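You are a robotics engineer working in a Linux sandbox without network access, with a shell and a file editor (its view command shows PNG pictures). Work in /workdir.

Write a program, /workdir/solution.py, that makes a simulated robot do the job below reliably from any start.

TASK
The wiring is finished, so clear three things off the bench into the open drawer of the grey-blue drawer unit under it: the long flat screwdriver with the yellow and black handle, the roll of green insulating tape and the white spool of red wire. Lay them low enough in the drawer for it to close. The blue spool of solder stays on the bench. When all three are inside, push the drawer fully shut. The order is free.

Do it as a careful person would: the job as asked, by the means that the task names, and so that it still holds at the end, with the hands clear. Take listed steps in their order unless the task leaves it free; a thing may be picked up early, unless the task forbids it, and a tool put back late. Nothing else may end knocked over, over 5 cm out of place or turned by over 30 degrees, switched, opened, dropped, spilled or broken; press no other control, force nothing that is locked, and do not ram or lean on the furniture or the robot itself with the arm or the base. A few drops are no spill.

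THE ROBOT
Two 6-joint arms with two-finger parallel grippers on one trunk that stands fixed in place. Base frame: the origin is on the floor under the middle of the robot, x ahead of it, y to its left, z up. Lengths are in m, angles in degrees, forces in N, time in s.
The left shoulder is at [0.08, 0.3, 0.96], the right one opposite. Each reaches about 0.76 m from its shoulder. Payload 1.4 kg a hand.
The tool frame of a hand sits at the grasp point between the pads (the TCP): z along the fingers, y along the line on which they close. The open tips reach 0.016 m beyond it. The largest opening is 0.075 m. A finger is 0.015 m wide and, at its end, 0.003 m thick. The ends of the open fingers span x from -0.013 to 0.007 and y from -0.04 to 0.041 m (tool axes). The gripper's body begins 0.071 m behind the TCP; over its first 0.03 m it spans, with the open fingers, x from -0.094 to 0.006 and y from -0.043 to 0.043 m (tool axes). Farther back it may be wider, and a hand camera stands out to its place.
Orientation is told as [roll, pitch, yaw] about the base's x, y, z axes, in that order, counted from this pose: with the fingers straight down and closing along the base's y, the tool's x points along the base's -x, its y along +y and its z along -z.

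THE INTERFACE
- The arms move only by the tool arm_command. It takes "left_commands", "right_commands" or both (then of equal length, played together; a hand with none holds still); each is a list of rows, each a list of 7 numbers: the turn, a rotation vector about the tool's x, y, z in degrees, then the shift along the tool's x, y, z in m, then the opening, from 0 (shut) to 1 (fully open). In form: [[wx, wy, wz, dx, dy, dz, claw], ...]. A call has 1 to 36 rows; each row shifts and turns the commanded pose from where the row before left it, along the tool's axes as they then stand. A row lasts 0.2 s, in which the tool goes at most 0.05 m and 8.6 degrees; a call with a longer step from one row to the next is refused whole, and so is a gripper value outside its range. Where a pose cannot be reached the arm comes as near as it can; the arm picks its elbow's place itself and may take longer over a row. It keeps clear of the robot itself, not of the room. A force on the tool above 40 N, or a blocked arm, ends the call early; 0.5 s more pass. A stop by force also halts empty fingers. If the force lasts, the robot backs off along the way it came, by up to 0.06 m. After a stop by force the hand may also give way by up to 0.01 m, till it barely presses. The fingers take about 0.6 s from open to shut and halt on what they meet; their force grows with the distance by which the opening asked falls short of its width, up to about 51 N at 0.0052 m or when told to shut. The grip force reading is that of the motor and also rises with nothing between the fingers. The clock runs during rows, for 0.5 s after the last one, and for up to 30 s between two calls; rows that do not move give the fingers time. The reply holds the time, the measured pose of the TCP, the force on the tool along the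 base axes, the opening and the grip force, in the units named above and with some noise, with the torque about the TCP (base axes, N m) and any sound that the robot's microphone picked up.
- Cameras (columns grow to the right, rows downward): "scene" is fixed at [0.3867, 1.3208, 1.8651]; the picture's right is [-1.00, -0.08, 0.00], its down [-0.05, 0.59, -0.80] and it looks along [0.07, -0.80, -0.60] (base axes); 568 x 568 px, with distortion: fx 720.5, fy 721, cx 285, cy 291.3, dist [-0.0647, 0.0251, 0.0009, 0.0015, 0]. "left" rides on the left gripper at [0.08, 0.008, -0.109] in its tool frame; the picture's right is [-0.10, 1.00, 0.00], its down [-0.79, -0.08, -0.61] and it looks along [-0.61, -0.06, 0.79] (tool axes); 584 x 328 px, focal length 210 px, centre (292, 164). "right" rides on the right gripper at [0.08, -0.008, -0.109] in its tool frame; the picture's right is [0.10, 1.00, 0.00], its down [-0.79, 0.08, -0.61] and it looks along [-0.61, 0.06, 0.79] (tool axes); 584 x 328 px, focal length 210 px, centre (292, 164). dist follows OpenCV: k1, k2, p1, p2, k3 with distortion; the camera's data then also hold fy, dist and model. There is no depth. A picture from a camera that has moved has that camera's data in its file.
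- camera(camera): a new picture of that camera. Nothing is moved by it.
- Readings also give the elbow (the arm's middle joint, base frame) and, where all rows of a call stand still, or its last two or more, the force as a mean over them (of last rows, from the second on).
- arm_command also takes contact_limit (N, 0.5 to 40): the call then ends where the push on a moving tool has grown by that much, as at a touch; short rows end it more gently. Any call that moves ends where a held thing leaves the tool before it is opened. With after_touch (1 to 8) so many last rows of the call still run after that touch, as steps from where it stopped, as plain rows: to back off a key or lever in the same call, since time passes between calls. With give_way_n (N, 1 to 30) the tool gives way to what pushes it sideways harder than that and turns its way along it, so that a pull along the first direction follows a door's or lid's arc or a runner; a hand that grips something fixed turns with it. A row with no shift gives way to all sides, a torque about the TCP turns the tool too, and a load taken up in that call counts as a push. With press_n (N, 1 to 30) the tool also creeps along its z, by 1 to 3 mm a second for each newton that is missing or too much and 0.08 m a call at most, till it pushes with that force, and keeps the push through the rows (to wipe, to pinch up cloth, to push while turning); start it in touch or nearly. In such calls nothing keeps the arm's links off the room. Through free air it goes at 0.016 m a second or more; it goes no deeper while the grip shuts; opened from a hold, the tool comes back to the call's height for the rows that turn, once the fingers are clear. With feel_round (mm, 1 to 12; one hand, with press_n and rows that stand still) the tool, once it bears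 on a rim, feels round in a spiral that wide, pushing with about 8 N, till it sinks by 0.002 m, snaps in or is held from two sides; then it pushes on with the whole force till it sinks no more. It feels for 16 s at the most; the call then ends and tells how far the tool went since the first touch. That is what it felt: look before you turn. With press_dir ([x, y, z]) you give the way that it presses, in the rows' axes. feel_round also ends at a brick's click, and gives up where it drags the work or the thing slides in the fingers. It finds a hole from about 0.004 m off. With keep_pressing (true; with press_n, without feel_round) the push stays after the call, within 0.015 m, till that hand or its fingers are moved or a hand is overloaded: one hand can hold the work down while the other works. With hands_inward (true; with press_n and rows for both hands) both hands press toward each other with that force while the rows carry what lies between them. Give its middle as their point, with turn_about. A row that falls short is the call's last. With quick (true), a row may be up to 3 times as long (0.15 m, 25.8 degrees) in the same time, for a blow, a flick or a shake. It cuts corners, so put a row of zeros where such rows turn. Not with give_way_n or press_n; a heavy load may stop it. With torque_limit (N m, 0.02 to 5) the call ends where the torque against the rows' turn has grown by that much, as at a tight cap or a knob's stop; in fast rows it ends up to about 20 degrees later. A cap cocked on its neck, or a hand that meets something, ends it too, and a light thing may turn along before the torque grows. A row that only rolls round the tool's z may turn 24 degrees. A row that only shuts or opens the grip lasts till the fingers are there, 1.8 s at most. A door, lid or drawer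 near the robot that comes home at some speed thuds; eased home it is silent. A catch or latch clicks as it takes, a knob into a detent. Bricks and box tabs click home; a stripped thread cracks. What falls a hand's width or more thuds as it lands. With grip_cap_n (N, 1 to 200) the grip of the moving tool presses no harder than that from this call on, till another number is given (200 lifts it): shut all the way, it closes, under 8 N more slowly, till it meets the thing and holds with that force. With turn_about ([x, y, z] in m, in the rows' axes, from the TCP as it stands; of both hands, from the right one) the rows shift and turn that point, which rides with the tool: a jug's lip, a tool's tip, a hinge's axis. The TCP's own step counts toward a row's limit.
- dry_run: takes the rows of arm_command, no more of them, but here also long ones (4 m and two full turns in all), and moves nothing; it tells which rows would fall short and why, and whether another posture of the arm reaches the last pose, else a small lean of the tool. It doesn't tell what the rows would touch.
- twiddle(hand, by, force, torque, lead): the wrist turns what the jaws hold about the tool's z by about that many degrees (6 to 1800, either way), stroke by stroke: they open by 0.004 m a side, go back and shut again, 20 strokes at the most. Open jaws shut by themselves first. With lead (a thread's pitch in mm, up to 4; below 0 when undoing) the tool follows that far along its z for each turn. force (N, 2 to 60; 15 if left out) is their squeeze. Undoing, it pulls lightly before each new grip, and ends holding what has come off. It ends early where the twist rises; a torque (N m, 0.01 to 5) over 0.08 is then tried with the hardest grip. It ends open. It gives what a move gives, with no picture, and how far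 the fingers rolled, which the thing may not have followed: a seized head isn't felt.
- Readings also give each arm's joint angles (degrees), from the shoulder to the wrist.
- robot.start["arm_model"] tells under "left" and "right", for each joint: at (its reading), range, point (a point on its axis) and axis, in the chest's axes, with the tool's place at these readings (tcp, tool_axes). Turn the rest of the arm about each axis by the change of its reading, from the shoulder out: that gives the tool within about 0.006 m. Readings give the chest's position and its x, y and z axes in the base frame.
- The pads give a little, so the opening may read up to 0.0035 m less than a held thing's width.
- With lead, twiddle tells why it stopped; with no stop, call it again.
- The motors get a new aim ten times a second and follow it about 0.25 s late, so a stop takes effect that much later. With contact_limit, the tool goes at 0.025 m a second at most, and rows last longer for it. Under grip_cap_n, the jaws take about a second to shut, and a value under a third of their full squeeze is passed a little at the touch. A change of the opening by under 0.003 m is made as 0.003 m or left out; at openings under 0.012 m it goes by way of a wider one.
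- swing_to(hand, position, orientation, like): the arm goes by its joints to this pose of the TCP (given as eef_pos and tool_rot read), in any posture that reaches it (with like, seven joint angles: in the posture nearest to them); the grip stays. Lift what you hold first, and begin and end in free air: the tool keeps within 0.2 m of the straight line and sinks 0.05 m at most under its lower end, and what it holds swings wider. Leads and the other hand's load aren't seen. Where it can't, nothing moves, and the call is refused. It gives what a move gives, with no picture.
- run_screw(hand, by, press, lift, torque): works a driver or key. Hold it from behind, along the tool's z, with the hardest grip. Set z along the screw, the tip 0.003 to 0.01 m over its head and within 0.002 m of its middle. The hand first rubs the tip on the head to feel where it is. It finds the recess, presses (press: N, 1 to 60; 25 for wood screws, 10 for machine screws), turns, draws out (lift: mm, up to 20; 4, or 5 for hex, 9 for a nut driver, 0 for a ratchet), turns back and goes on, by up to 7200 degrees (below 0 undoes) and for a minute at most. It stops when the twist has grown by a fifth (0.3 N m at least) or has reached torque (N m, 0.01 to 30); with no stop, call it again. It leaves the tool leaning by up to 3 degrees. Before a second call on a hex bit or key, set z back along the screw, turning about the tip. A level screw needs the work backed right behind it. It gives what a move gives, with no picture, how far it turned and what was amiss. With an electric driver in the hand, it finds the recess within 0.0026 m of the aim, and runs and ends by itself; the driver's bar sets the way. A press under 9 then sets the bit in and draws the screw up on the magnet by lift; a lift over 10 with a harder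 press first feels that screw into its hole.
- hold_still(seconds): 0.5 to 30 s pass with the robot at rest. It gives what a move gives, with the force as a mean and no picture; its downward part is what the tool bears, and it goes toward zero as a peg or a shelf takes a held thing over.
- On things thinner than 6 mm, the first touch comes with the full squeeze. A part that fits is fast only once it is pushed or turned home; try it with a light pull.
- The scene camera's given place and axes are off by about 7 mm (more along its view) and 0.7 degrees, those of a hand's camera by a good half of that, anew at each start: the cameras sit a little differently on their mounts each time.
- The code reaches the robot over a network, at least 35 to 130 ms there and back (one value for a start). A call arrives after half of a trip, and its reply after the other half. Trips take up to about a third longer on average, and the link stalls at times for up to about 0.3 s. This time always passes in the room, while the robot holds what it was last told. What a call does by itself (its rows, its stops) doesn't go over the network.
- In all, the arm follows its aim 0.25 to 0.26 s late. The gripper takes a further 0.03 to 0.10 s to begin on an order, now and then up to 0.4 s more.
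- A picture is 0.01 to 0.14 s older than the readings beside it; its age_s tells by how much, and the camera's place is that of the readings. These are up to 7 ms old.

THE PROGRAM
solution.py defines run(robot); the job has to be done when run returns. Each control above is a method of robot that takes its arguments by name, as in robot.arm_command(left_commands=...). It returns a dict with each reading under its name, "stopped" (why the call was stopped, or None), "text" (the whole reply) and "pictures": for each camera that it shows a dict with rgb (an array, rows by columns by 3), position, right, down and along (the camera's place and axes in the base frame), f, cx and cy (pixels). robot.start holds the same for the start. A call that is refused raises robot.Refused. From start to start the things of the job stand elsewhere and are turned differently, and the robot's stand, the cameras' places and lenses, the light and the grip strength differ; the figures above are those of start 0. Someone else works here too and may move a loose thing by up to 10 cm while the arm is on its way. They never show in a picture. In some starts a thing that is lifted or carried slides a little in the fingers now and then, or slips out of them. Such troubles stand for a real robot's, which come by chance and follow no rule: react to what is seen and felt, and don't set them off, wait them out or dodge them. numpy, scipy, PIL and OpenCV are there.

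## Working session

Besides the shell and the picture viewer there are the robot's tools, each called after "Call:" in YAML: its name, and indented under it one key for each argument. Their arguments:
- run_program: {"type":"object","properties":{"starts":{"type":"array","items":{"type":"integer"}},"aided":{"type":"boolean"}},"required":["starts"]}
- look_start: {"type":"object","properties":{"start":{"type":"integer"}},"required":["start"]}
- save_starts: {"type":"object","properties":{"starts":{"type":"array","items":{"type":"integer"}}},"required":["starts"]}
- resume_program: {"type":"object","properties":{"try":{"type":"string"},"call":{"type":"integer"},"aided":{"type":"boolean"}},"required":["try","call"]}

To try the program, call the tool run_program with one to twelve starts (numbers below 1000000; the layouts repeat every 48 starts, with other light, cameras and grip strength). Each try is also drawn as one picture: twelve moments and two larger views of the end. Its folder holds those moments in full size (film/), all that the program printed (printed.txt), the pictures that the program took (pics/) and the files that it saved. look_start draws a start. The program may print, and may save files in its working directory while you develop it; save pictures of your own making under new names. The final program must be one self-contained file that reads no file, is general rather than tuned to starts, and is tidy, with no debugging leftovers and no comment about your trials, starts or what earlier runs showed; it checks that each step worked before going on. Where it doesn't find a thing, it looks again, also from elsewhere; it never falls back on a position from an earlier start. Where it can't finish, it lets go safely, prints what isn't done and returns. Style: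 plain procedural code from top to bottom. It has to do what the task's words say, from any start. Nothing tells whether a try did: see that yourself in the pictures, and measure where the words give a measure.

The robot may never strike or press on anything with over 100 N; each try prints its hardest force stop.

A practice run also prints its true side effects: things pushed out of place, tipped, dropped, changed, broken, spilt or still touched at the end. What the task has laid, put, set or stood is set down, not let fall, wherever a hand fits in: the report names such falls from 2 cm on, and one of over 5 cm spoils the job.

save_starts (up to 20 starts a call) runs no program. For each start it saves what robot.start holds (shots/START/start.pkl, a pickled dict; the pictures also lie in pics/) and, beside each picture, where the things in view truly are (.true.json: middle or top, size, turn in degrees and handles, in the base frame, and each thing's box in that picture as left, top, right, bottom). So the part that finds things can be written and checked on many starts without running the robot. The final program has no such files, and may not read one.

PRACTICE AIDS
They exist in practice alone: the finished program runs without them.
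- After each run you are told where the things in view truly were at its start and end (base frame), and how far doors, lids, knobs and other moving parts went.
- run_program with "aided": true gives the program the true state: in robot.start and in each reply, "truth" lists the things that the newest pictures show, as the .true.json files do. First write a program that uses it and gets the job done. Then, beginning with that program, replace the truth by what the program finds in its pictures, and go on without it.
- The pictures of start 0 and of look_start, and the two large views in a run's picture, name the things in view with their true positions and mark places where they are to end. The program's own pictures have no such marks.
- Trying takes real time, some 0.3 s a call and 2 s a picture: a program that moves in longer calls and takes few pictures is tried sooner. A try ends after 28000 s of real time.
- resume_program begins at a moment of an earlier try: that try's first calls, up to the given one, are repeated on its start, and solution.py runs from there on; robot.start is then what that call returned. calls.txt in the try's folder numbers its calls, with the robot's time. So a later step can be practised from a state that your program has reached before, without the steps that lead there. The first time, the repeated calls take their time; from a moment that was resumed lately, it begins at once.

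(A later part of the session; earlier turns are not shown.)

```bash
cd /workdir && cat plan.py
```

```text
def axes(pose):
    """Tool axes for poses (x, y, z, heading, bank, tilt). Tilt leans the fingers toward the heading."""
    return Rot.from_euler('ZXY', (pose[..., 3:] * [1, 1, -1]).reshape(-1, 3), degrees=True).as_matrix().reshape(pose.shape[:-1] + (3, 3)) @ DOWN


def wrap(angle):
    return (angle + 180) % 360 - 180


def arm(hand, pose):
    """Room left in the joints (degrees, below 0 when out of reach) and balls (x, y, z, radius) round wrist and forearm."""
    R = axes(pose)
    x, y, z = np.moveaxis(R, -1, 0)
    hub = pose[..., :3] - HAND * z - OFFSET * x
    span = hub - base(hand)
    out = span * [1, 1, 0] / np.linalg.norm(span[..., :2], axis=-1, keepdims=True)
    pitch = np.arctan2((z * out).sum(-1), -z[..., 2])[..., None]
    motor = out * np.cos(pitch) + UP * np.sin(pitch)
    wrist = hub - LINK5 * (out * np.sin(pitch) - UP * np.cos(pitch))
    r, h = ((wrist - base(hand)) * out).sum(-1) - .02, wrist[..., 2] - base(hand)[2]
    bend = np.arccos(np.clip((r * r + h * h - UPPER ** 2 - FORE ** 2) / (2 * UPPER * FORE), -1, 1))
    lean = np.arctan2(r, h) - np.arctan2(FORE * np.sin(bend), UPPER + FORE * np.cos(bend))
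    elbow = base(hand) + (.02 + UPPER * np.sin(lean))[..., None] * out + UPPER * np.cos(lean)[..., None] * UP
    roll = np.arctan2((y * motor).sum(-1), -(x * motor).sum(-1))
    swing = np.arctan2(out[..., 1], out[..., 0])
    bend, lean, pitch, roll, swing = np.degrees([bend, lean, pitch[..., 0], roll, swing])
    room = np.min([bend - 34, 145 - bend, 110 - lean, 110 - abs(roll), 110 - abs(swing), 82 - abs(166.25 - pitch - lean - bend)], axis=0)
    balls = [hub + .03 * motor, hub + .063 * motor, (hub + wrist) / 2] + [wrist + k * (elbow - wrist) for k in (0, .2, .4, .6, .8, 1)]
    return room, np.insert(np.stack(balls, -2), 3, .042, axis=-1)


def gripper(width):
    """Balls (x, y, z, radius) in the tool's frame that cover the fingers, the gripper's body and its camera."""
    lines = [((-.0435, 0, -.105, .032), (-.0435, 0, -.17, .032), 3), ((0, 0, -.145, .009), (.06, 0, -.125, .009), 3), ((.087, 0, -.118, .024),) * 2 + (1,)]
    for side in (1, -1):
        tip, root = side * (width / 2 + .002), side * (width / 2 + .023)
        lines += [((.004, tip, .013, .003), (.002, root, -.06, .006), 5), ((-.005, tip, .013, .003), (-.085, root, -.06, .006), 5),
                  ((-.02, root, -.06, .006), (-.06, root, -.06, .006), 2), ((-.012, side * .028, -.085, .018), (-.078, side * .028, -.085, .018), 3)]
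    return np.vstack([np.linspace(*line) for line in lines])


def block(origin, yaw, low, high, rounding=0):
    middle = np.add(low, high) / 2
    return np.r_[origin[:3] + turn(yaw) @ middle, yaw, high - middle - [rounding, rounding, 0], rounding]


def thing_blocks(name, state):
    if name == 'screwdriver':
        return [block(state, state[3], (-.044, -.017, 0), (.06, .017, .032), .005), block(state, state[3], (.06, -.004, 0), (.168, .004, .016))]
    return [block(state, 0, (-.031, -.031, 0), (.031, .031, HEIGHT[name]), .031)]


def lain(name, state):
    """Balls that cover a thing in these states."""
    return carried(state * [1, 1, 1, 1, 0, 0], thing_balls(name) * [-1, 1, -1, 1])


def thing_balls(name):
    if name == 'screwdriver':
        return np.vstack([np.linspace((-.028, 0, .016, .016), (.045, 0, .014, .014), 4), np.linspace((.08, 0, .01, .004), (.164, 0, .004, .004), 5)])
    return np.insert(rings((HEIGHT[name] / 2, .022))[::6], 3, .0095, axis=1)


HEIGHT = {'tape': .019, 'spool': .028, 'screwdriver': .031}
WIDTH = {'tape': .062, 'spool': .061, 'screwdriver': .032}
TOP_HANDLE = ((.244, -.085, .619), (.29, .085, .633))
HANDLE = ((-.006, -.085, .513), (.041, .085, .527))
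TRUNK = [((-.075, -.44, .78), (.16, .44, .85)), ((-.09, -.09, 0), (.09, .09, .8))]
BACK_OF_BENCH = ((.56, -.331, .85), (.92, 1.2, .90))


def obstacles(world, but=None, pushed=0):
    """Blocks that the whole hand keeps clear of, and the two tops that the fingertips may touch."""
    bench = world['bench']
    drawer = to_room(world, np.array([pushed, 0, 0]))
    blocks = [block(bench, bench[3], *box[:2]) for box in UNDER + OVER[:1] + [TOP_HANDLE, BACK_OF_BENCH]]
    blocks += [block(drawer, bench[3], *box[:2]) for box in DRAWER[1:] + [HANDLE]]
    blocks += [part for name, state in world['things'].items() if name != but for part in thing_blocks(name, state)]
    blocks += [block(np.zeros(3), 0, *box) for box in TRUNK]
    return blocks, [block(bench, bench[3], *OVER[1][:2]), block(drawer, bench[3], *DRAWER[0][:2])]


def gap(balls, blocks):
    """Least distance from each set of balls to any of the blocks."""
    x, y, z, radius = np.moveaxis(np.float32(balls), -1, 0)
    least = np.full(x.shape, 1, np.float32)
    for cx, cy, cz, yaw, hx, hy, hz, rounding in np.float32(blocks):
        c, s = np.cos(np.radians(yaw)), np.sin(np.radians(yaw))
        u, v = abs((x - cx) * c + (y - cy) * s) - hx, abs((y - cy) * c - (x - cx) * s) - hy
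        flat = np.hypot(np.maximum(u, 0), np.maximum(v, 0)) + np.minimum(np.maximum(u, v), 0) - rounding
        w = abs(z - cz) - hz
        least = np.minimum(least, np.hypot(np.maximum(flat, 0), np.maximum(w, 0)) + np.minimum(np.maximum(flat, w), 0))
    return (least - radius).min(-1)


def carried(pose, balls):
    """Balls that are given in the tool's frame, at these poses."""
    spots = pose[..., None, :3] + balls[..., :3] @ np.swapaxes(axes(pose), -1, -2)
    return np.concatenate([spots, np.broadcast_to(balls[..., 3:], spots.shape[:-1] + (1,))], -1)


def clearance(hand, pose, width, blocks, tops):
    """Least gap between arm and room at each pose (-1 when out of reach), less an allowance for the hand's unknown lean."""
    room, links = arm(hand, pose)
    balls = gripper(width)
    lever = np.linalg.norm(balls[:, :3] * [1, 0, 1], axis=1)
    balls[:, 3] += .06 * np.minimum(lever, .15)
    balls = np.concatenate([carried(pose[room > 0], balls[lever.argsort()]), links[room > 0]], -2)
    result = np.full(room.shape, -1.)
    result[room > 0] = np.minimum(gap(balls, blocks), gap(balls[:, (lever < .05).sum():], tops))
    return result


def grid(*values):
    return np.stack(np.meshgrid(*values, indexing='ij'), -1).reshape(-1, len(values)).astype(float)


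def holding(name, state, angles):
    """Poses at which the fingers, turned by these angles, stand round a thing."""
    pose = np.concatenate([np.broadcast_to(state[..., :3], angles.shape), angles], -1)
    pose[..., 2] += .019
    if name == 'screwdriver':
        pose[..., :3] += .012 * turn(state[..., 3])[..., 0]
    pose[..., :3] -= .006 * np.sin(np.radians(angles[..., 2:])) * turn(angles[..., 0])[..., 0]
    return pose


def backed(pose, distance):
    return np.concatenate([pose[..., :3] - distance * axes(pose)[..., 2], pose[..., 3:]], -1)


def to_room(world, points):
    return world['bench'][:3] + points @ turn(world['bench'][3]).T


def to_bench(world, points):
    return (points - world['bench'][:3]) @ turn(world['bench'][3])


def line(a, b, count):
    return np.linspace(a, b, count, axis=-2)


OPENING = {'tape': .075, 'spool': .075, 'screwdriver': .056}
CORNERS = {'tape': (.15, .118, FLOOR_Z), 'spool': (.15, -.118, FLOOR_Z)}
CARRY_Z, HOVER = .925, .08


def stored(state):
    return state[2] < .7


def grasps(world, hand, name, headings):
    """The best way to take a thing for each tilt of the fingers, with a score."""
    state = world['things'][name]
    poses = holding(name, state, grid(headings, np.arange(-50, 51, 5) if name == 'screwdriver' else [0], np.arange(5, 46, 5)))
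    clear = clearance(hand, line(backed(poses, HOVER), poses, 3), OPENING[name], *obstacles(world, name)).min(1)
    toward = np.degrees(np.arctan2(*(state[:3] - base(hand))[1::-1]))
    score = (np.minimum(clear, .015) + .0004 * np.minimum(arm(hand, poses)[0], 15) - .00003 * abs(wrap(poses[:, 3] - toward))
             - .00001 * poses[:, 4] ** 2 - .0003 * np.maximum(abs(poses[:, 5] - 22) - 10, 0))
    best = [k[score[k].argmax()] for tilt in np.unique(poses[:, 5]) for k in [np.flatnonzero((poses[:, 5] == tilt) & (clear > .002))] if len(k)]
    return poses[best], score[best]


def way_in(world, place, gate_x):
    """The poses by which a hand comes from above the bench's edge down to a place in the drawer."""
    way = np.repeat(place[..., None, :], 4, -2)
    way[..., :2, :3] += ((gate_x - to_bench(world, place[..., :3])[..., 0])[..., None] * turn(world['bench'][3])[:, 0])[..., None, :]
    way[..., 2] = [CARRY_Z, .615, FLOOR_Z + .06, FLOOR_Z + .019]
    return way


def plan_storing(world, hand, name, sense):
    """The best grasp of a thing with a matching way into the drawer: (score, grasp, way, the thing's state there) or None."""
    long = name == 'screwdriver'
    takes, merits = grasps(world, hand, name, [wrap(world['things'][name][3] + sense)] if long else np.arange(-150, 151, 10))
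    if not len(takes):
        return None
    blocks, tops = obstacles(world, name)
    kept = [thing_blocks(other, to_room(world, np.array(spot)))[0] for other, spot in CORNERS.items()
            if other != name and not (other in world['things'] and stored(world['things'][other]))]
    options = grid(np.arange(.12, .225, .015), np.arange(-.12, .121, .02), np.arange(-140, 141, 10),
                   np.arange(-30, 31, 10) if long else [-10, 0, 10], np.arange(0, 46, 5))
    misfit = abs(options[:, 4:] - takes[:, 5])
    pairing = np.where(misfit > (10 if long else 20), -1, merits - (.0008 if long else .0004) * misfit)
    score = pairing.max(1) - (.00005 if long else .0003) * abs(options[:, 3])
    if not long:
        score -= .15 * np.linalg.norm(options[:, :2] - CORNERS[name][:2], axis=1)
    states = np.c_[to_room(world, np.insert(options[:, :2], 2, FLOOR_Z, 1)), options[:, 2] + sense, 0 * options[:, :2]]
    places = holding(name, states, options[:, 2:])
    fits = np.full(len(options), -1.)
    k = np.flatnonzero((score > -.5) & (arm(hand, places)[0] > 0))
    fits[k] = gap(lain(name, states[k]), blocks + kept)
    k = k[fits[k] > .004]
    fits[k] = np.minimum(fits[k] + .004, clearance(hand, places[k], OPENING[name], blocks, tops))
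    k = k[np.argsort(-(score + np.minimum(fits, .025))[k])[:120]]
    if not len(k):
        return None
    ways = np.stack([way_in(world, places[k], x) for x in (.09, .12, .15)], 1)
    steps = np.concatenate([line(ways[:, :, 0], ways[:, :, 1], 10), line(ways[:, :, 1], ways[:, :, 2], 4)[:, :, 1:]], 2)
    load = lain(name, states[k])[:, None, None] + np.insert((steps - places[k, None, None])[..., :3], 3, 0, -1)[..., None, :]
    passing = np.minimum(clearance(hand, steps, OPENING[name], blocks, tops), gap(load, blocks + tops) + .004).min(2)
    clear = np.minimum(fits[k], passing.max(1))
    n = (score[k] + np.minimum(clear, .025)).argmax()
    if clear[n] < .004:
        return None
    return dict(score=score[k[n]] + min(clear[n], .025), clear=clear[n], hand=hand, grasp=takes[pairing[k[n]].argmax()], way=ways[n, passing[n].argmax()], state=states[k[n]])


def best_storing(world, name):
    plans = [plan_storing(world, hand, name, sense) for hand in SIDE for sense in ((0, 180) if name == 'screwdriver' else (0,))]
    return max(filter(None, plans), key=lambda plan: plan['score'], default=None)
```

```bash
cd /workdir && cat act.py && cat harness.py && cat dv.py
```

```text
def plan_pull(world, name):
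    """A way to slide a far thing nearer with the shut fingertips on its top: hand, first and last pose, or None."""
    state, best = world['things'][name], None
    blocks, tops = obstacles(world, name)
    for hand in SIDE:
        toward = np.degrees(np.arctan2(*(state[:3] - base(hand))[1::-1]))
        spots = state[:3] + [0, 0, HEIGHT[name]] + (
            np.outer([-.01, .015, .045], turn(state[3])[:, 0]) + .008 * turn(toward)[:, 0] if name == 'screwdriver'
            else np.outer([.027] if name == 'tape' else [.012, 0, -.012], turn(toward)[:, 0]))
        options = grid(np.arange(len(spots)), [1, -1], np.arange(30, 73, 3), np.arange(-45, 46, 15), np.arange(.03, .15, .02))
        first = np.c_[spots[options[:, 0].astype(int)], toward + 90 * options[:, 1], -options[:, 1] * options[:, 2], 0 * options[:, 0]]
        first = backed(first, .015)
        shift = -options[:, 4:] * turn(toward + options[:, 3])[:, :, 0]
        last = first + np.c_[shift, 0 * shift]
        ends = to_bench(world, state[:3] + shift)
        body = lain(name, state) + np.insert(line(0 * shift, shift, 5), 3, 0, -1)[:, :, None]
        clear = np.minimum(clearance(hand, np.stack([raised(first + .2 * (last - first), .025), first, last], 1), 0, blocks, tops).min(1) + .01,
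                           gap(body[:, 1:], blocks).min(1))
        far = np.linalg.norm((state[:3] + shift - base(hand))[:, :2], axis=1)
        score = (np.minimum(clear, .02) - .4 * np.maximum(far, .57) - .05 * options[:, 4] - .0002 * options[:, 2]
                 - .003 * options[:, 0] + .001 * np.minimum(arm(hand, first)[0], 8) - .0001 * abs(options[:, 3]))
        score[(clear < .002) | (ends[:, 0] < .31) | (ends[:, 1] < -.27)] = -1
        k = score.argmax()
        if score[k] > (best['score'] if best else -1):
            best = dict(score=score[k], hand=hand, first=first[k], last=last[k])
    return best


def plan_push(world):
    """Hand and poses for pushing the drawer's front with the shut fingertips, beside its handle."""
    best, yaw = None, world['bench'][3]
    options = grid([-.14, .14], [-120, -105, -90, -75, 75, 90, 105, 120], [0, 15, 30, 45], [0, 15, 30], [45, 55, 65], [0, 15, 30])
    y, heading = options[:, :2].T
    first, last = (backed(np.c_[to_room(world, np.c_[.0405 + x + 0 * y, y, .542 + 0 * y]), yaw + heading, -np.sign(heading) * bank, tilt], .016)
                   for x, (bank, tilt) in ((0, options[:, 2:4].T), (TRAVEL, options[:, 4:].T)))
    start = first - np.r_[.035 * turn(yaw)[:, 0], 0, 0, 0]
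    above = raised(start, CARRY_Z - .55)
    for hand in SIDE:
        clear = clearance(hand, line(above, start, 9), 0, *obstacles(world)).min(1)
        for share in np.linspace(0, 1, 5):
            blocks, tops = obstacles(world, pushed=share * TRAVEL)
            clear = np.minimum(clear, clearance(hand, first + share * (last - first), 0, blocks[-2:], blocks + tops) + .015 * (1 - share))
        room = arm(hand, line(first, last, 5))[0].min(1)
        score = np.minimum(clear, .02) + .0007 * np.minimum(room, 15) + .01 * (axes(first) + axes(last))[:, :, 2] @ turn(yaw)[:, 0]
        k = score.argmax()
        if clear[k] > 0 and score[k] > (best['score'] if best else -1):
            best = dict(score=score[k], clear=clear[k], room=room[k], hand=hand, above=above[k], start=start[k], first=first[k], last=last[k])
    return best


def reading(world, hand):
    rotation = Rot.from_euler('xyz', world['reply'][hand + '_tool_rot'], degrees=True)
    return np.r_[world['reply'][hand + '_eef_pos'], rotation.as_euler('ZXY', degrees=True) * [1, 1, -1]]


def move(robot, world, hand, goal, opening=None, step=.03, **options):
    """Moves the hand's aim straight to a pose. False if the call was stopped."""
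    start = world['aim'][hand]
    if opening is not None:
        world['claw'][hand] = opening / .075
    count = int(max(np.linalg.norm((goal - start)[:3]) / step, abs(goal - start)[3:].sum() / 7)) + 1
    poses = line(start, goal, count + 1)
    R = axes(poses)
    rows = np.c_[Rot.from_matrix(R[:-1].transpose(0, 2, 1) @ R[1:]).as_rotvec(degrees=True),
                 np.einsum('nij,ni->nj', R[:-1], np.diff(poses[:, :3], axis=0)), np.full(count, world['claw'][hand])]
    for k in range(0, count, 36):
        world['reply'] = robot.arm_command(**{hand + '_commands': rows[k:k + 36].tolist()}, **options)
        if world['reply']['stopped']:
            world['aim'][hand] = reading(world, hand)
            return False
    world['aim'][hand] = np.array(goal, float)
    return True


def lag(world, hand):
    """How far the hand rests short of its aim."""
    return (world['aim'][hand] - reading(world, hand)) * [1, 1, 1, 0, 0, 0]


def reach(robot, world, hand, goal, step=.015, tolerance=.003):
    """Moves until the reading itself is at the goal."""
    for _ in range(3):
        if not move(robot, world, hand, goal + np.clip(lag(world, hand), -.02, .02), step=step):
            return False
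        if np.linalg.norm((goal - reading(world, hand))[:3]) < tolerance:
            break
    return True


def set_fingers(robot, world, hand, opening, **options):
    world['claw'][hand] = opening / .075
    world['reply'] = robot.arm_command(**{hand + '_commands': [[0, 0, 0, 0, 0, 0, opening / .075]] * 3}, **options)


def raised(pose, height):
    return pose + [0, 0, height, 0, 0, 0]


def travel(robot, world, hand, goal, opening=None):
    """Moves between poses above the level of the bench, swinging round the shoulder."""
    start = world['aim'][hand]
    spans = np.array([start[:2], goal[:2]]) - base(hand)[:2]
    bearings, radii = np.arctan2(spans[:, 1], spans[:, 0]), np.linalg.norm(spans, axis=1)
    if abs(bearings[1] - bearings[0]) > .8:
        half = (start + goal) / 2
        half[:2] = base(hand)[:2] + radii.mean() * np.array([np.cos(bearings.mean()), np.sin(bearings.mean())])
        move(robot, world, hand, half, opening)
    return move(robot, world, hand, goal, opening)


def park(robot, world, hand):
    side = SIDE[hand]
    travel(robot, world, hand, np.r_[base(hand) + [.12, .26 * side, .03], 65 * side, 0, 0], 0)


def look(robot, world, hand):
    """A picture from a hand, with the camera's place corrected by where the fingertips show in it."""
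    picture = robot.camera(camera=hand)['pictures'][hand]
    pose, width = reading(world, hand), world['reply'][hand + '_width']
    mount, found = finger_offset(picture, pose[:3], axes(pose), width)
    found *= 1 if width > .05 else .9
    if found > world['mount'][hand][1]:
        world['mount'][hand] = mount, found
    return hand_view(picture, pose[:3], axes(pose), width, world['mount'][hand][0])


def note_things(world, views, names):
    """Updates where things lie on the bench. Gives the names of those that were seen."""
    seen = []
    for name in names:
        state, found = max((locate(view, name, world['bench'], BENCH_Z, world['things'].get(name)) for view in views), key=lambda f: f[1])
        if found > .55:
            world['things'][name] = state
            seen.append(name)
    return seen


def on_bench(world):
    return [name for name in SHAPES if name not in world['things'] or not stored(world['things'][name])]


def survey(robot, world):
    """Finds the furniture and the things."""
    near, wide = [], []
    for hand, side in SIDE.items():
        travel(robot, world, hand, np.array([.42, .22 * side, 1.10, -12 * side, 0, 25]), 0)
        wide.append(look(robot, world, hand))
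        travel(robot, world, hand, np.array([.30, .17 * side, .97, -25 * side, 0, 0]))
        near.append(look(robot, world, hand))
        park(robot, world, hand)
    scene = prepare(robot.camera(camera='scene')['pictures']['scene'])
    guesses = rough_furniture([scene] + near)
    fits = [max((fit_furniture(view, guess) for guess in guesses), key=lambda f: f[1] * f[2]) for view in near]
    weights = np.array([(found * count) ** 2 * (found > .5) for _, found, count in fits])
    if not weights.any():
        return False
    middle = np.average([state[:3] + .15 * turn(state[3])[:, 0] for state, _, _ in fits], 0, weights) * [1, 1, 0]
    yaw = np.average([state[3] for state, _, _ in fits], 0, weights)
    state, found, _ = fit_furniture(scene, np.r_[middle - .15 * turn(yaw)[:, 0], yaw, 0, 0])
    if found > .35 and abs(state[3] - yaw) < 8:
        yaw = state[3]
    world['bench'] = np.r_[middle - .15 * turn(yaw)[:, 0], yaw, 0, 0]
    note_things(world, [scene] + near + wide, SHAPES)
    return True


def shifted(name, a, b):
    """How far a thing has moved, a turn of the screwdriver counted in."""
    return np.linalg.norm((a - b)[:2]) + (.0015 * abs(wrap(a[3] - b[3])) if name == 'screwdriver' else 0)


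def pull_nearer(robot, world, name, plan):
    hand, planned = plan['hand'], world['things'][name]
    back = (plan['last'] - plan['first']) / np.linalg.norm(plan['last'] - plan['first'])
    travel(robot, world, hand, raised(plan['first'] + .07 * back, .07), 0)
    if name not in note_things(world, [look(robot, world, hand)], on_bench(world)):
        del world['things'][name]
        return
    if shifted(name, world['things'][name], planned) > .012:
        return
    for height in (.025, 0):
        first = plan['first'] + np.r_[(world['things'][name] - planned)[:3], 0, 0, 0]
        if height:
            reach(robot, world, hand, raised(first + .015 * back, height))
            if name not in note_things(world, [look(robot, world, hand)], [name]) or shifted(name, world['things'][name], planned) > .025:
                break
        else:
            reach(robot, world, hand, raised(first, .008), .008)
            move(robot, world, hand, raised(world['aim'][hand], -.028), step=.006)
            move(robot, world, hand, world['aim'][hand] + plan['last'] - plan['first'], step=.008)
            world['things'][name] = world['things'][name] + plan['last'] - plan['first']
            move(robot, world, hand, raised(world['aim'][hand], .05), step=.012)
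    move(robot, world, hand, raised(world['aim'][hand] + .05 * back, .045))
    if name not in note_things(world, [look(robot, world, hand)], on_bench(world)):
        del world['things'][name]


def holds(world, hand, name):
    return WIDTH[name] - .012 < world['reply'][hand + '_width'] < WIDTH[name] + .009


def take(robot, world, name, plan):
    """Closes in on a thing by sight and grips it. False if it has moved or the grip missed."""
    hand, planned, angles = plan['hand'], world['things'][name], plan['grasp'][3:]
    travel(robot, world, hand, raised(backed(plan['grasp'], HOVER), .02), OPENING[name])
    for distance in (.035, 0, 0, None):
        if name not in note_things(world, [look(robot, world, hand)], on_bench(world) if distance else [name]):
            if distance == .035:
                del world['things'][name]
                return False
            break
        state = world['things'][name]
        if shifted(name, state, planned) > (.02 if distance else .035):
            move(robot, world, hand, backed(world['aim'][hand], 0 if distance else HOVER))
            return False
        goal = holding(name, state, angles + [wrap(state[3] - planned[3]) * (name == 'screwdriver'), 0, 0])
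        miss = (goal - reading(world, hand))[:3] @ axes(goal)
        if distance is None or np.all(abs(miss) < [.004, .003, .004]):
            break
        reach(robot, world, hand, backed(goal, distance), .01, .003 if distance else 1)
    set_fingers(robot, world, hand, 0, grip_cap_n=25)
    if holds(world, hand, name):
        return True
    set_fingers(robot, world, hand, OPENING[name])
    move(robot, world, hand, backed(world['aim'][hand], HOVER))
    return False


def store(robot, world, name, plan):
    hand, way = plan['hand'], plan['way']
    lifted = raised(backed(world['aim'][hand], .02), .035)
    edge = way[0] + np.r_[.19 * turn(world['bench'][3])[:, 0], 0, 0, 0]
    edge[3:] = (lifted[3:] + edge[3:]) / 2
    for pose, step in ((lifted, .012), (edge, .02), (way[0], .02), (way[1], .025), (way[2], .015)):
        if not move(robot, world, hand, pose, step=step) or not holds(world, hand, name):
            return False
        if pose is lifted or pose is edge:
            look(robot, world, hand)
    reach(robot, world, hand, way[2])
    look(robot, world, hand)
    move(robot, world, hand, raised(way[3] + lag(world, hand), -.015), step=.006)
    look(robot, world, hand)
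    set_fingers(robot, world, hand, OPENING[name])
    for pose in way[2], way[1]:
        move(robot, world, hand, pose, step=.015)
    world['things'][name] = plan['state']
    state, found = locate(look(robot, world, hand), name, world['bench'], FLOOR_Z, plan['state'])
    if found > .45:
        world['things'][name] = state
    move(robot, world, hand, way[0])
    return True


def shut_drawer(robot, world):
    plan = plan_push(world)
    hand = plan['hand']
    travel(robot, world, hand, plan['above'], 0)
    move(robot, world, hand, plan['start'])
    reach(robot, world, hand, plan['start'])
    look(robot, world, hand)
    sag = lag(world, hand) * [0, 0, 1, 0, 0, 0]
    ahead = np.r_[turn(world['bench'][3])[:, 0], 0, 0, 0]
    move(robot, world, hand, plan['first'] + sag, step=.008)
    move(robot, world, hand, plan['last'] + sag, step=.012)
    for k in range(1, 5):
        move(robot, world, hand, plan['last'] + sag + .01 * k * ahead, step=.005)
    look(robot, world, hand)
    move(robot, world, hand, plan['start'])
    look(robot, world, hand)
    move(robot, world, hand, plan['above'])
    park(robot, world, hand)


def run(robot):
    world = dict(reply=robot.start, things={}, claw=dict.fromkeys(SIDE, 1), mount=dict.fromkeys(SIDE, (np.zeros(3), .4)))
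    world['aim'] = {hand: reading(world, hand) for hand in SIDE}
    for hand in SIDE:
        move(robot, world, hand, raised(world['aim'][hand], .1))
    survey(robot, world)
    busy = None
    for _ in range(16):
        left = [name for name in on_bench(world) if name in world['things']]
        if not left:
            break
        plans = {name: best_storing(world, name) for name in left}
        ready = [name for name in left if plans[name] and plans[name]['score'] > .021]
        pulls = {} if ready else {name: plan_pull(world, name) for name in left}
        if ready:
            name = max(ready, key=lambda name: plans[name]['score'])
            plan = plans[name]
        else:
            name = max((name for name in left if pulls[name]), key=lambda name: pulls[name]['score'])
            plan = pulls[name]
        if busy not in (None, plan['hand']):
            park(robot, world, busy)
        busy = plan['hand']
        if not ready:
            pull_nearer(robot, world, name, plan)
        elif take(robot, world, name, plan):
            store(robot, world, name, plan)
    park(robot, world, busy)
    shut_drawer(robot, world)


# ---------------- development harness
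import pickle, time, traceback
_L=[];_T=[];_depth=[0];_W=[None];_truth={}
_N={'tape':'insulating tape','spool':'spool of red wire','screwdriver':'flat screwdriver'}
def _f(x):
    if isinstance(x,np.ndarray):
        if x.shape==(6,): return '['+' '.join(f'{v:.3f}' for v in x[:3])+' '+' '.join(f'{v:.0f}' for v in x[3:])+']'
        return str(x.round(3).tolist()) if x.size<7 else f'<{x.shape}>'
    if isinstance(x,dict): return '' if 'aim' in x else 'view' if 'tones' in x else '{'+' '.join(f'{k}:{_f(v)}' for k,v in x.items())+'}'
    if isinstance(x,(float,np.floating)): return f'{x:.3f}'
    if isinstance(x,(list,tuple)): return '('+','.join(_f(v) for v in x[:5])+')'
    return '' if isinstance(x,_Proxy) else str(x)
def _log(s): _T.append('  '*_depth[0]+s)
class _Proxy:
    def __init__(s,r): s._r=r;s.start=r.start;s.Refused=r.Refused;s.n=0
    def __getattr__(s,name):
        def call(**kw):
            r=getattr(s._r,name)(**kw);s.n+=1
            for t in r.get('truth') or []: _truth[t['name']]=t
            if name=='camera':
                c=kw['camera'];_L.append((f'{len(_L)} {_stack[-1]}',c,dict(pictures=r['pictures'],truth=r.get('truth') or [],reading={k:v for k,v in _W[0]['reply'].items() if k not in('pictures','text')})));_log(f'#{s.n} picture {len(_L)-1} {c}')
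            elif name!='dry_run':
                h=kw.get('hand') or ('left' if 'left_commands' in kw else 'right');s.last=(h,r)
                extra=[l for l in r['text'].split('\n') if not l.startswith(('time_s','left_','right_','chest')) and 'joints allow' not in l]
                if extra: _log(f'#{s.n} >> {extra}')
            return r
        return call
_stack=['run']
def _wrap(name,quiet=False):
    g=globals()[name]
    def w(*a,**k):
        for x in a:
            if isinstance(x,dict) and 'aim' in x: _W[0]=x
        if not quiet: _log(f'{name} '+' '.join(filter(None,map(_f,a))));_depth[0]+=1;_stack.append(name+' '+' '.join(x for x in a if isinstance(x,str)))
        t=time.process_time()
        try: r=g(*a,**k)
        finally:
            if not quiet: _depth[0]-=1;_stack.pop()
        if name in('move','set_fingers'):
            W,h=a[1],a[2];rp=W['reply'];d=reading(W,h)-W['aim'][h]
            _log(f"#{a[0].n} t{rp['time_s']} {h[0]} {name[:4]} {_f(W['aim'][h])} off {(d[:3]*1000).round().astype(int).tolist()} {d[3:].round().astype(int).tolist()} F{np.round(rp[h+'_force']).astype(int).tolist()} w{rp[h+'_width']*1000:.1f} g{rp[h+'_grasp_force']:.0f} elb{rp[h+'_joint angles'][3]:.0f}"+('' if r in(True,None) else ' STOPPED'))
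        elif name=='locate':
            tr=_truth.get(_N[a[1]]);e=''
            if tr and r[0] is not None:
                c=np.array(tr['handles'][0] if 'handles' in tr else tr['centre']);c[2]=tr['foot_top_z'][0];e=f" err {((r[0][:3]-c)*1000).round().astype(int).tolist()}"+(f" {wrap(r[0][3]-tr['yaw']):.0f}" if 'handles' in tr else '')+(f" tilt{tr['tilt']}" if tr['tilt'] else '')
            if r[1]>.3: _log(f'see {a[1]} {_f(r)}{e}')
        elif quiet: _log(f'{name} '+' '.join(x for x in a if isinstance(x,str))+f' -> {_f(r)} ({time.process_time()-t:.1f}s)')
        else: _log(f'-> {_f(r)}')
        return r
    globals()[name]=w
for _n in ('move','set_fingers','locate','best_storing','plan_pull','plan_push'): _wrap(_n,True)
for _n in ('survey','take','store','pull_nearer','shut_drawer','park','search','check_drawer','withdraw'):
    if _n in globals(): _wrap(_n)
_run=run
def run(robot):
    try: _run(_Proxy(robot))
    except Exception: _log(traceback.format_exc());print(traceback.format_exc()[-600:])
    finally:
        if _W[0]: _log('bench '+_f(_W[0].get('bench'))+' mount '+_f(_W[0]['mount']))
        open('trace.txt','w').write('\n'.join(_T)+'\n');pickle.dump(_L,open('log.pkl','wb'))
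from common import *
import glob,time
exec(open('main.py').read())
N={'tape':'insulating tape','spool':'spool of red wire','screwdriver':'flat screwdriver'}
def logs(pat='runs/009_start*'):
    for f in sorted(glob.glob(pat)):
        try: L=pickle.load(open(f+'/log.pkl','rb'))
        except Exception as e: continue
        s=int(f.split('start')[-1]);_,T0,_,F=load(s%48)
        for t,c,r in L:
            T=dict(T0);T.update({x['name']:x for x in r.get('truth',[])})
            yield s,t,c,r,T,F
def pose(r,h):
    return np.array(r[h+'_eef_pos']),Rot.from_euler('xyz',r[h+'_tool_rot'],degrees=True).as_matrix()@DOWN
def draw(v,parts,st,ground,im=None,k=1,col=(0,255,255)):
    if im is None: im=cv2.resize(v['rgb'][:,:,::-1],None,fx=k,fy=k,interpolation=cv2.INTER_CUBIC)
    P,n,ch=outline(v,parts,st,ground)
    for u in project(v,placed(v,P,st))[0]: cv2.circle(im,tuple(int(x) for x in ((u+.5)*k-.5).round()),1,col,-1)
    return im
def true_world(s):
    d,T,B,F=load(s%48);b=np.r_[F[0],np.degrees(np.arctan2(F[1][1,0],F[1][0,0])),0,0]
    th={}
    for n in N:
        tr=T[N[n]];c0=np.array(tr['handles'][0] if 'handles' in tr else tr['centre']);th[n]=np.r_[c0[:2],.85,tr['yaw'],0,0]
    return dict(bench=b,things=th)
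```

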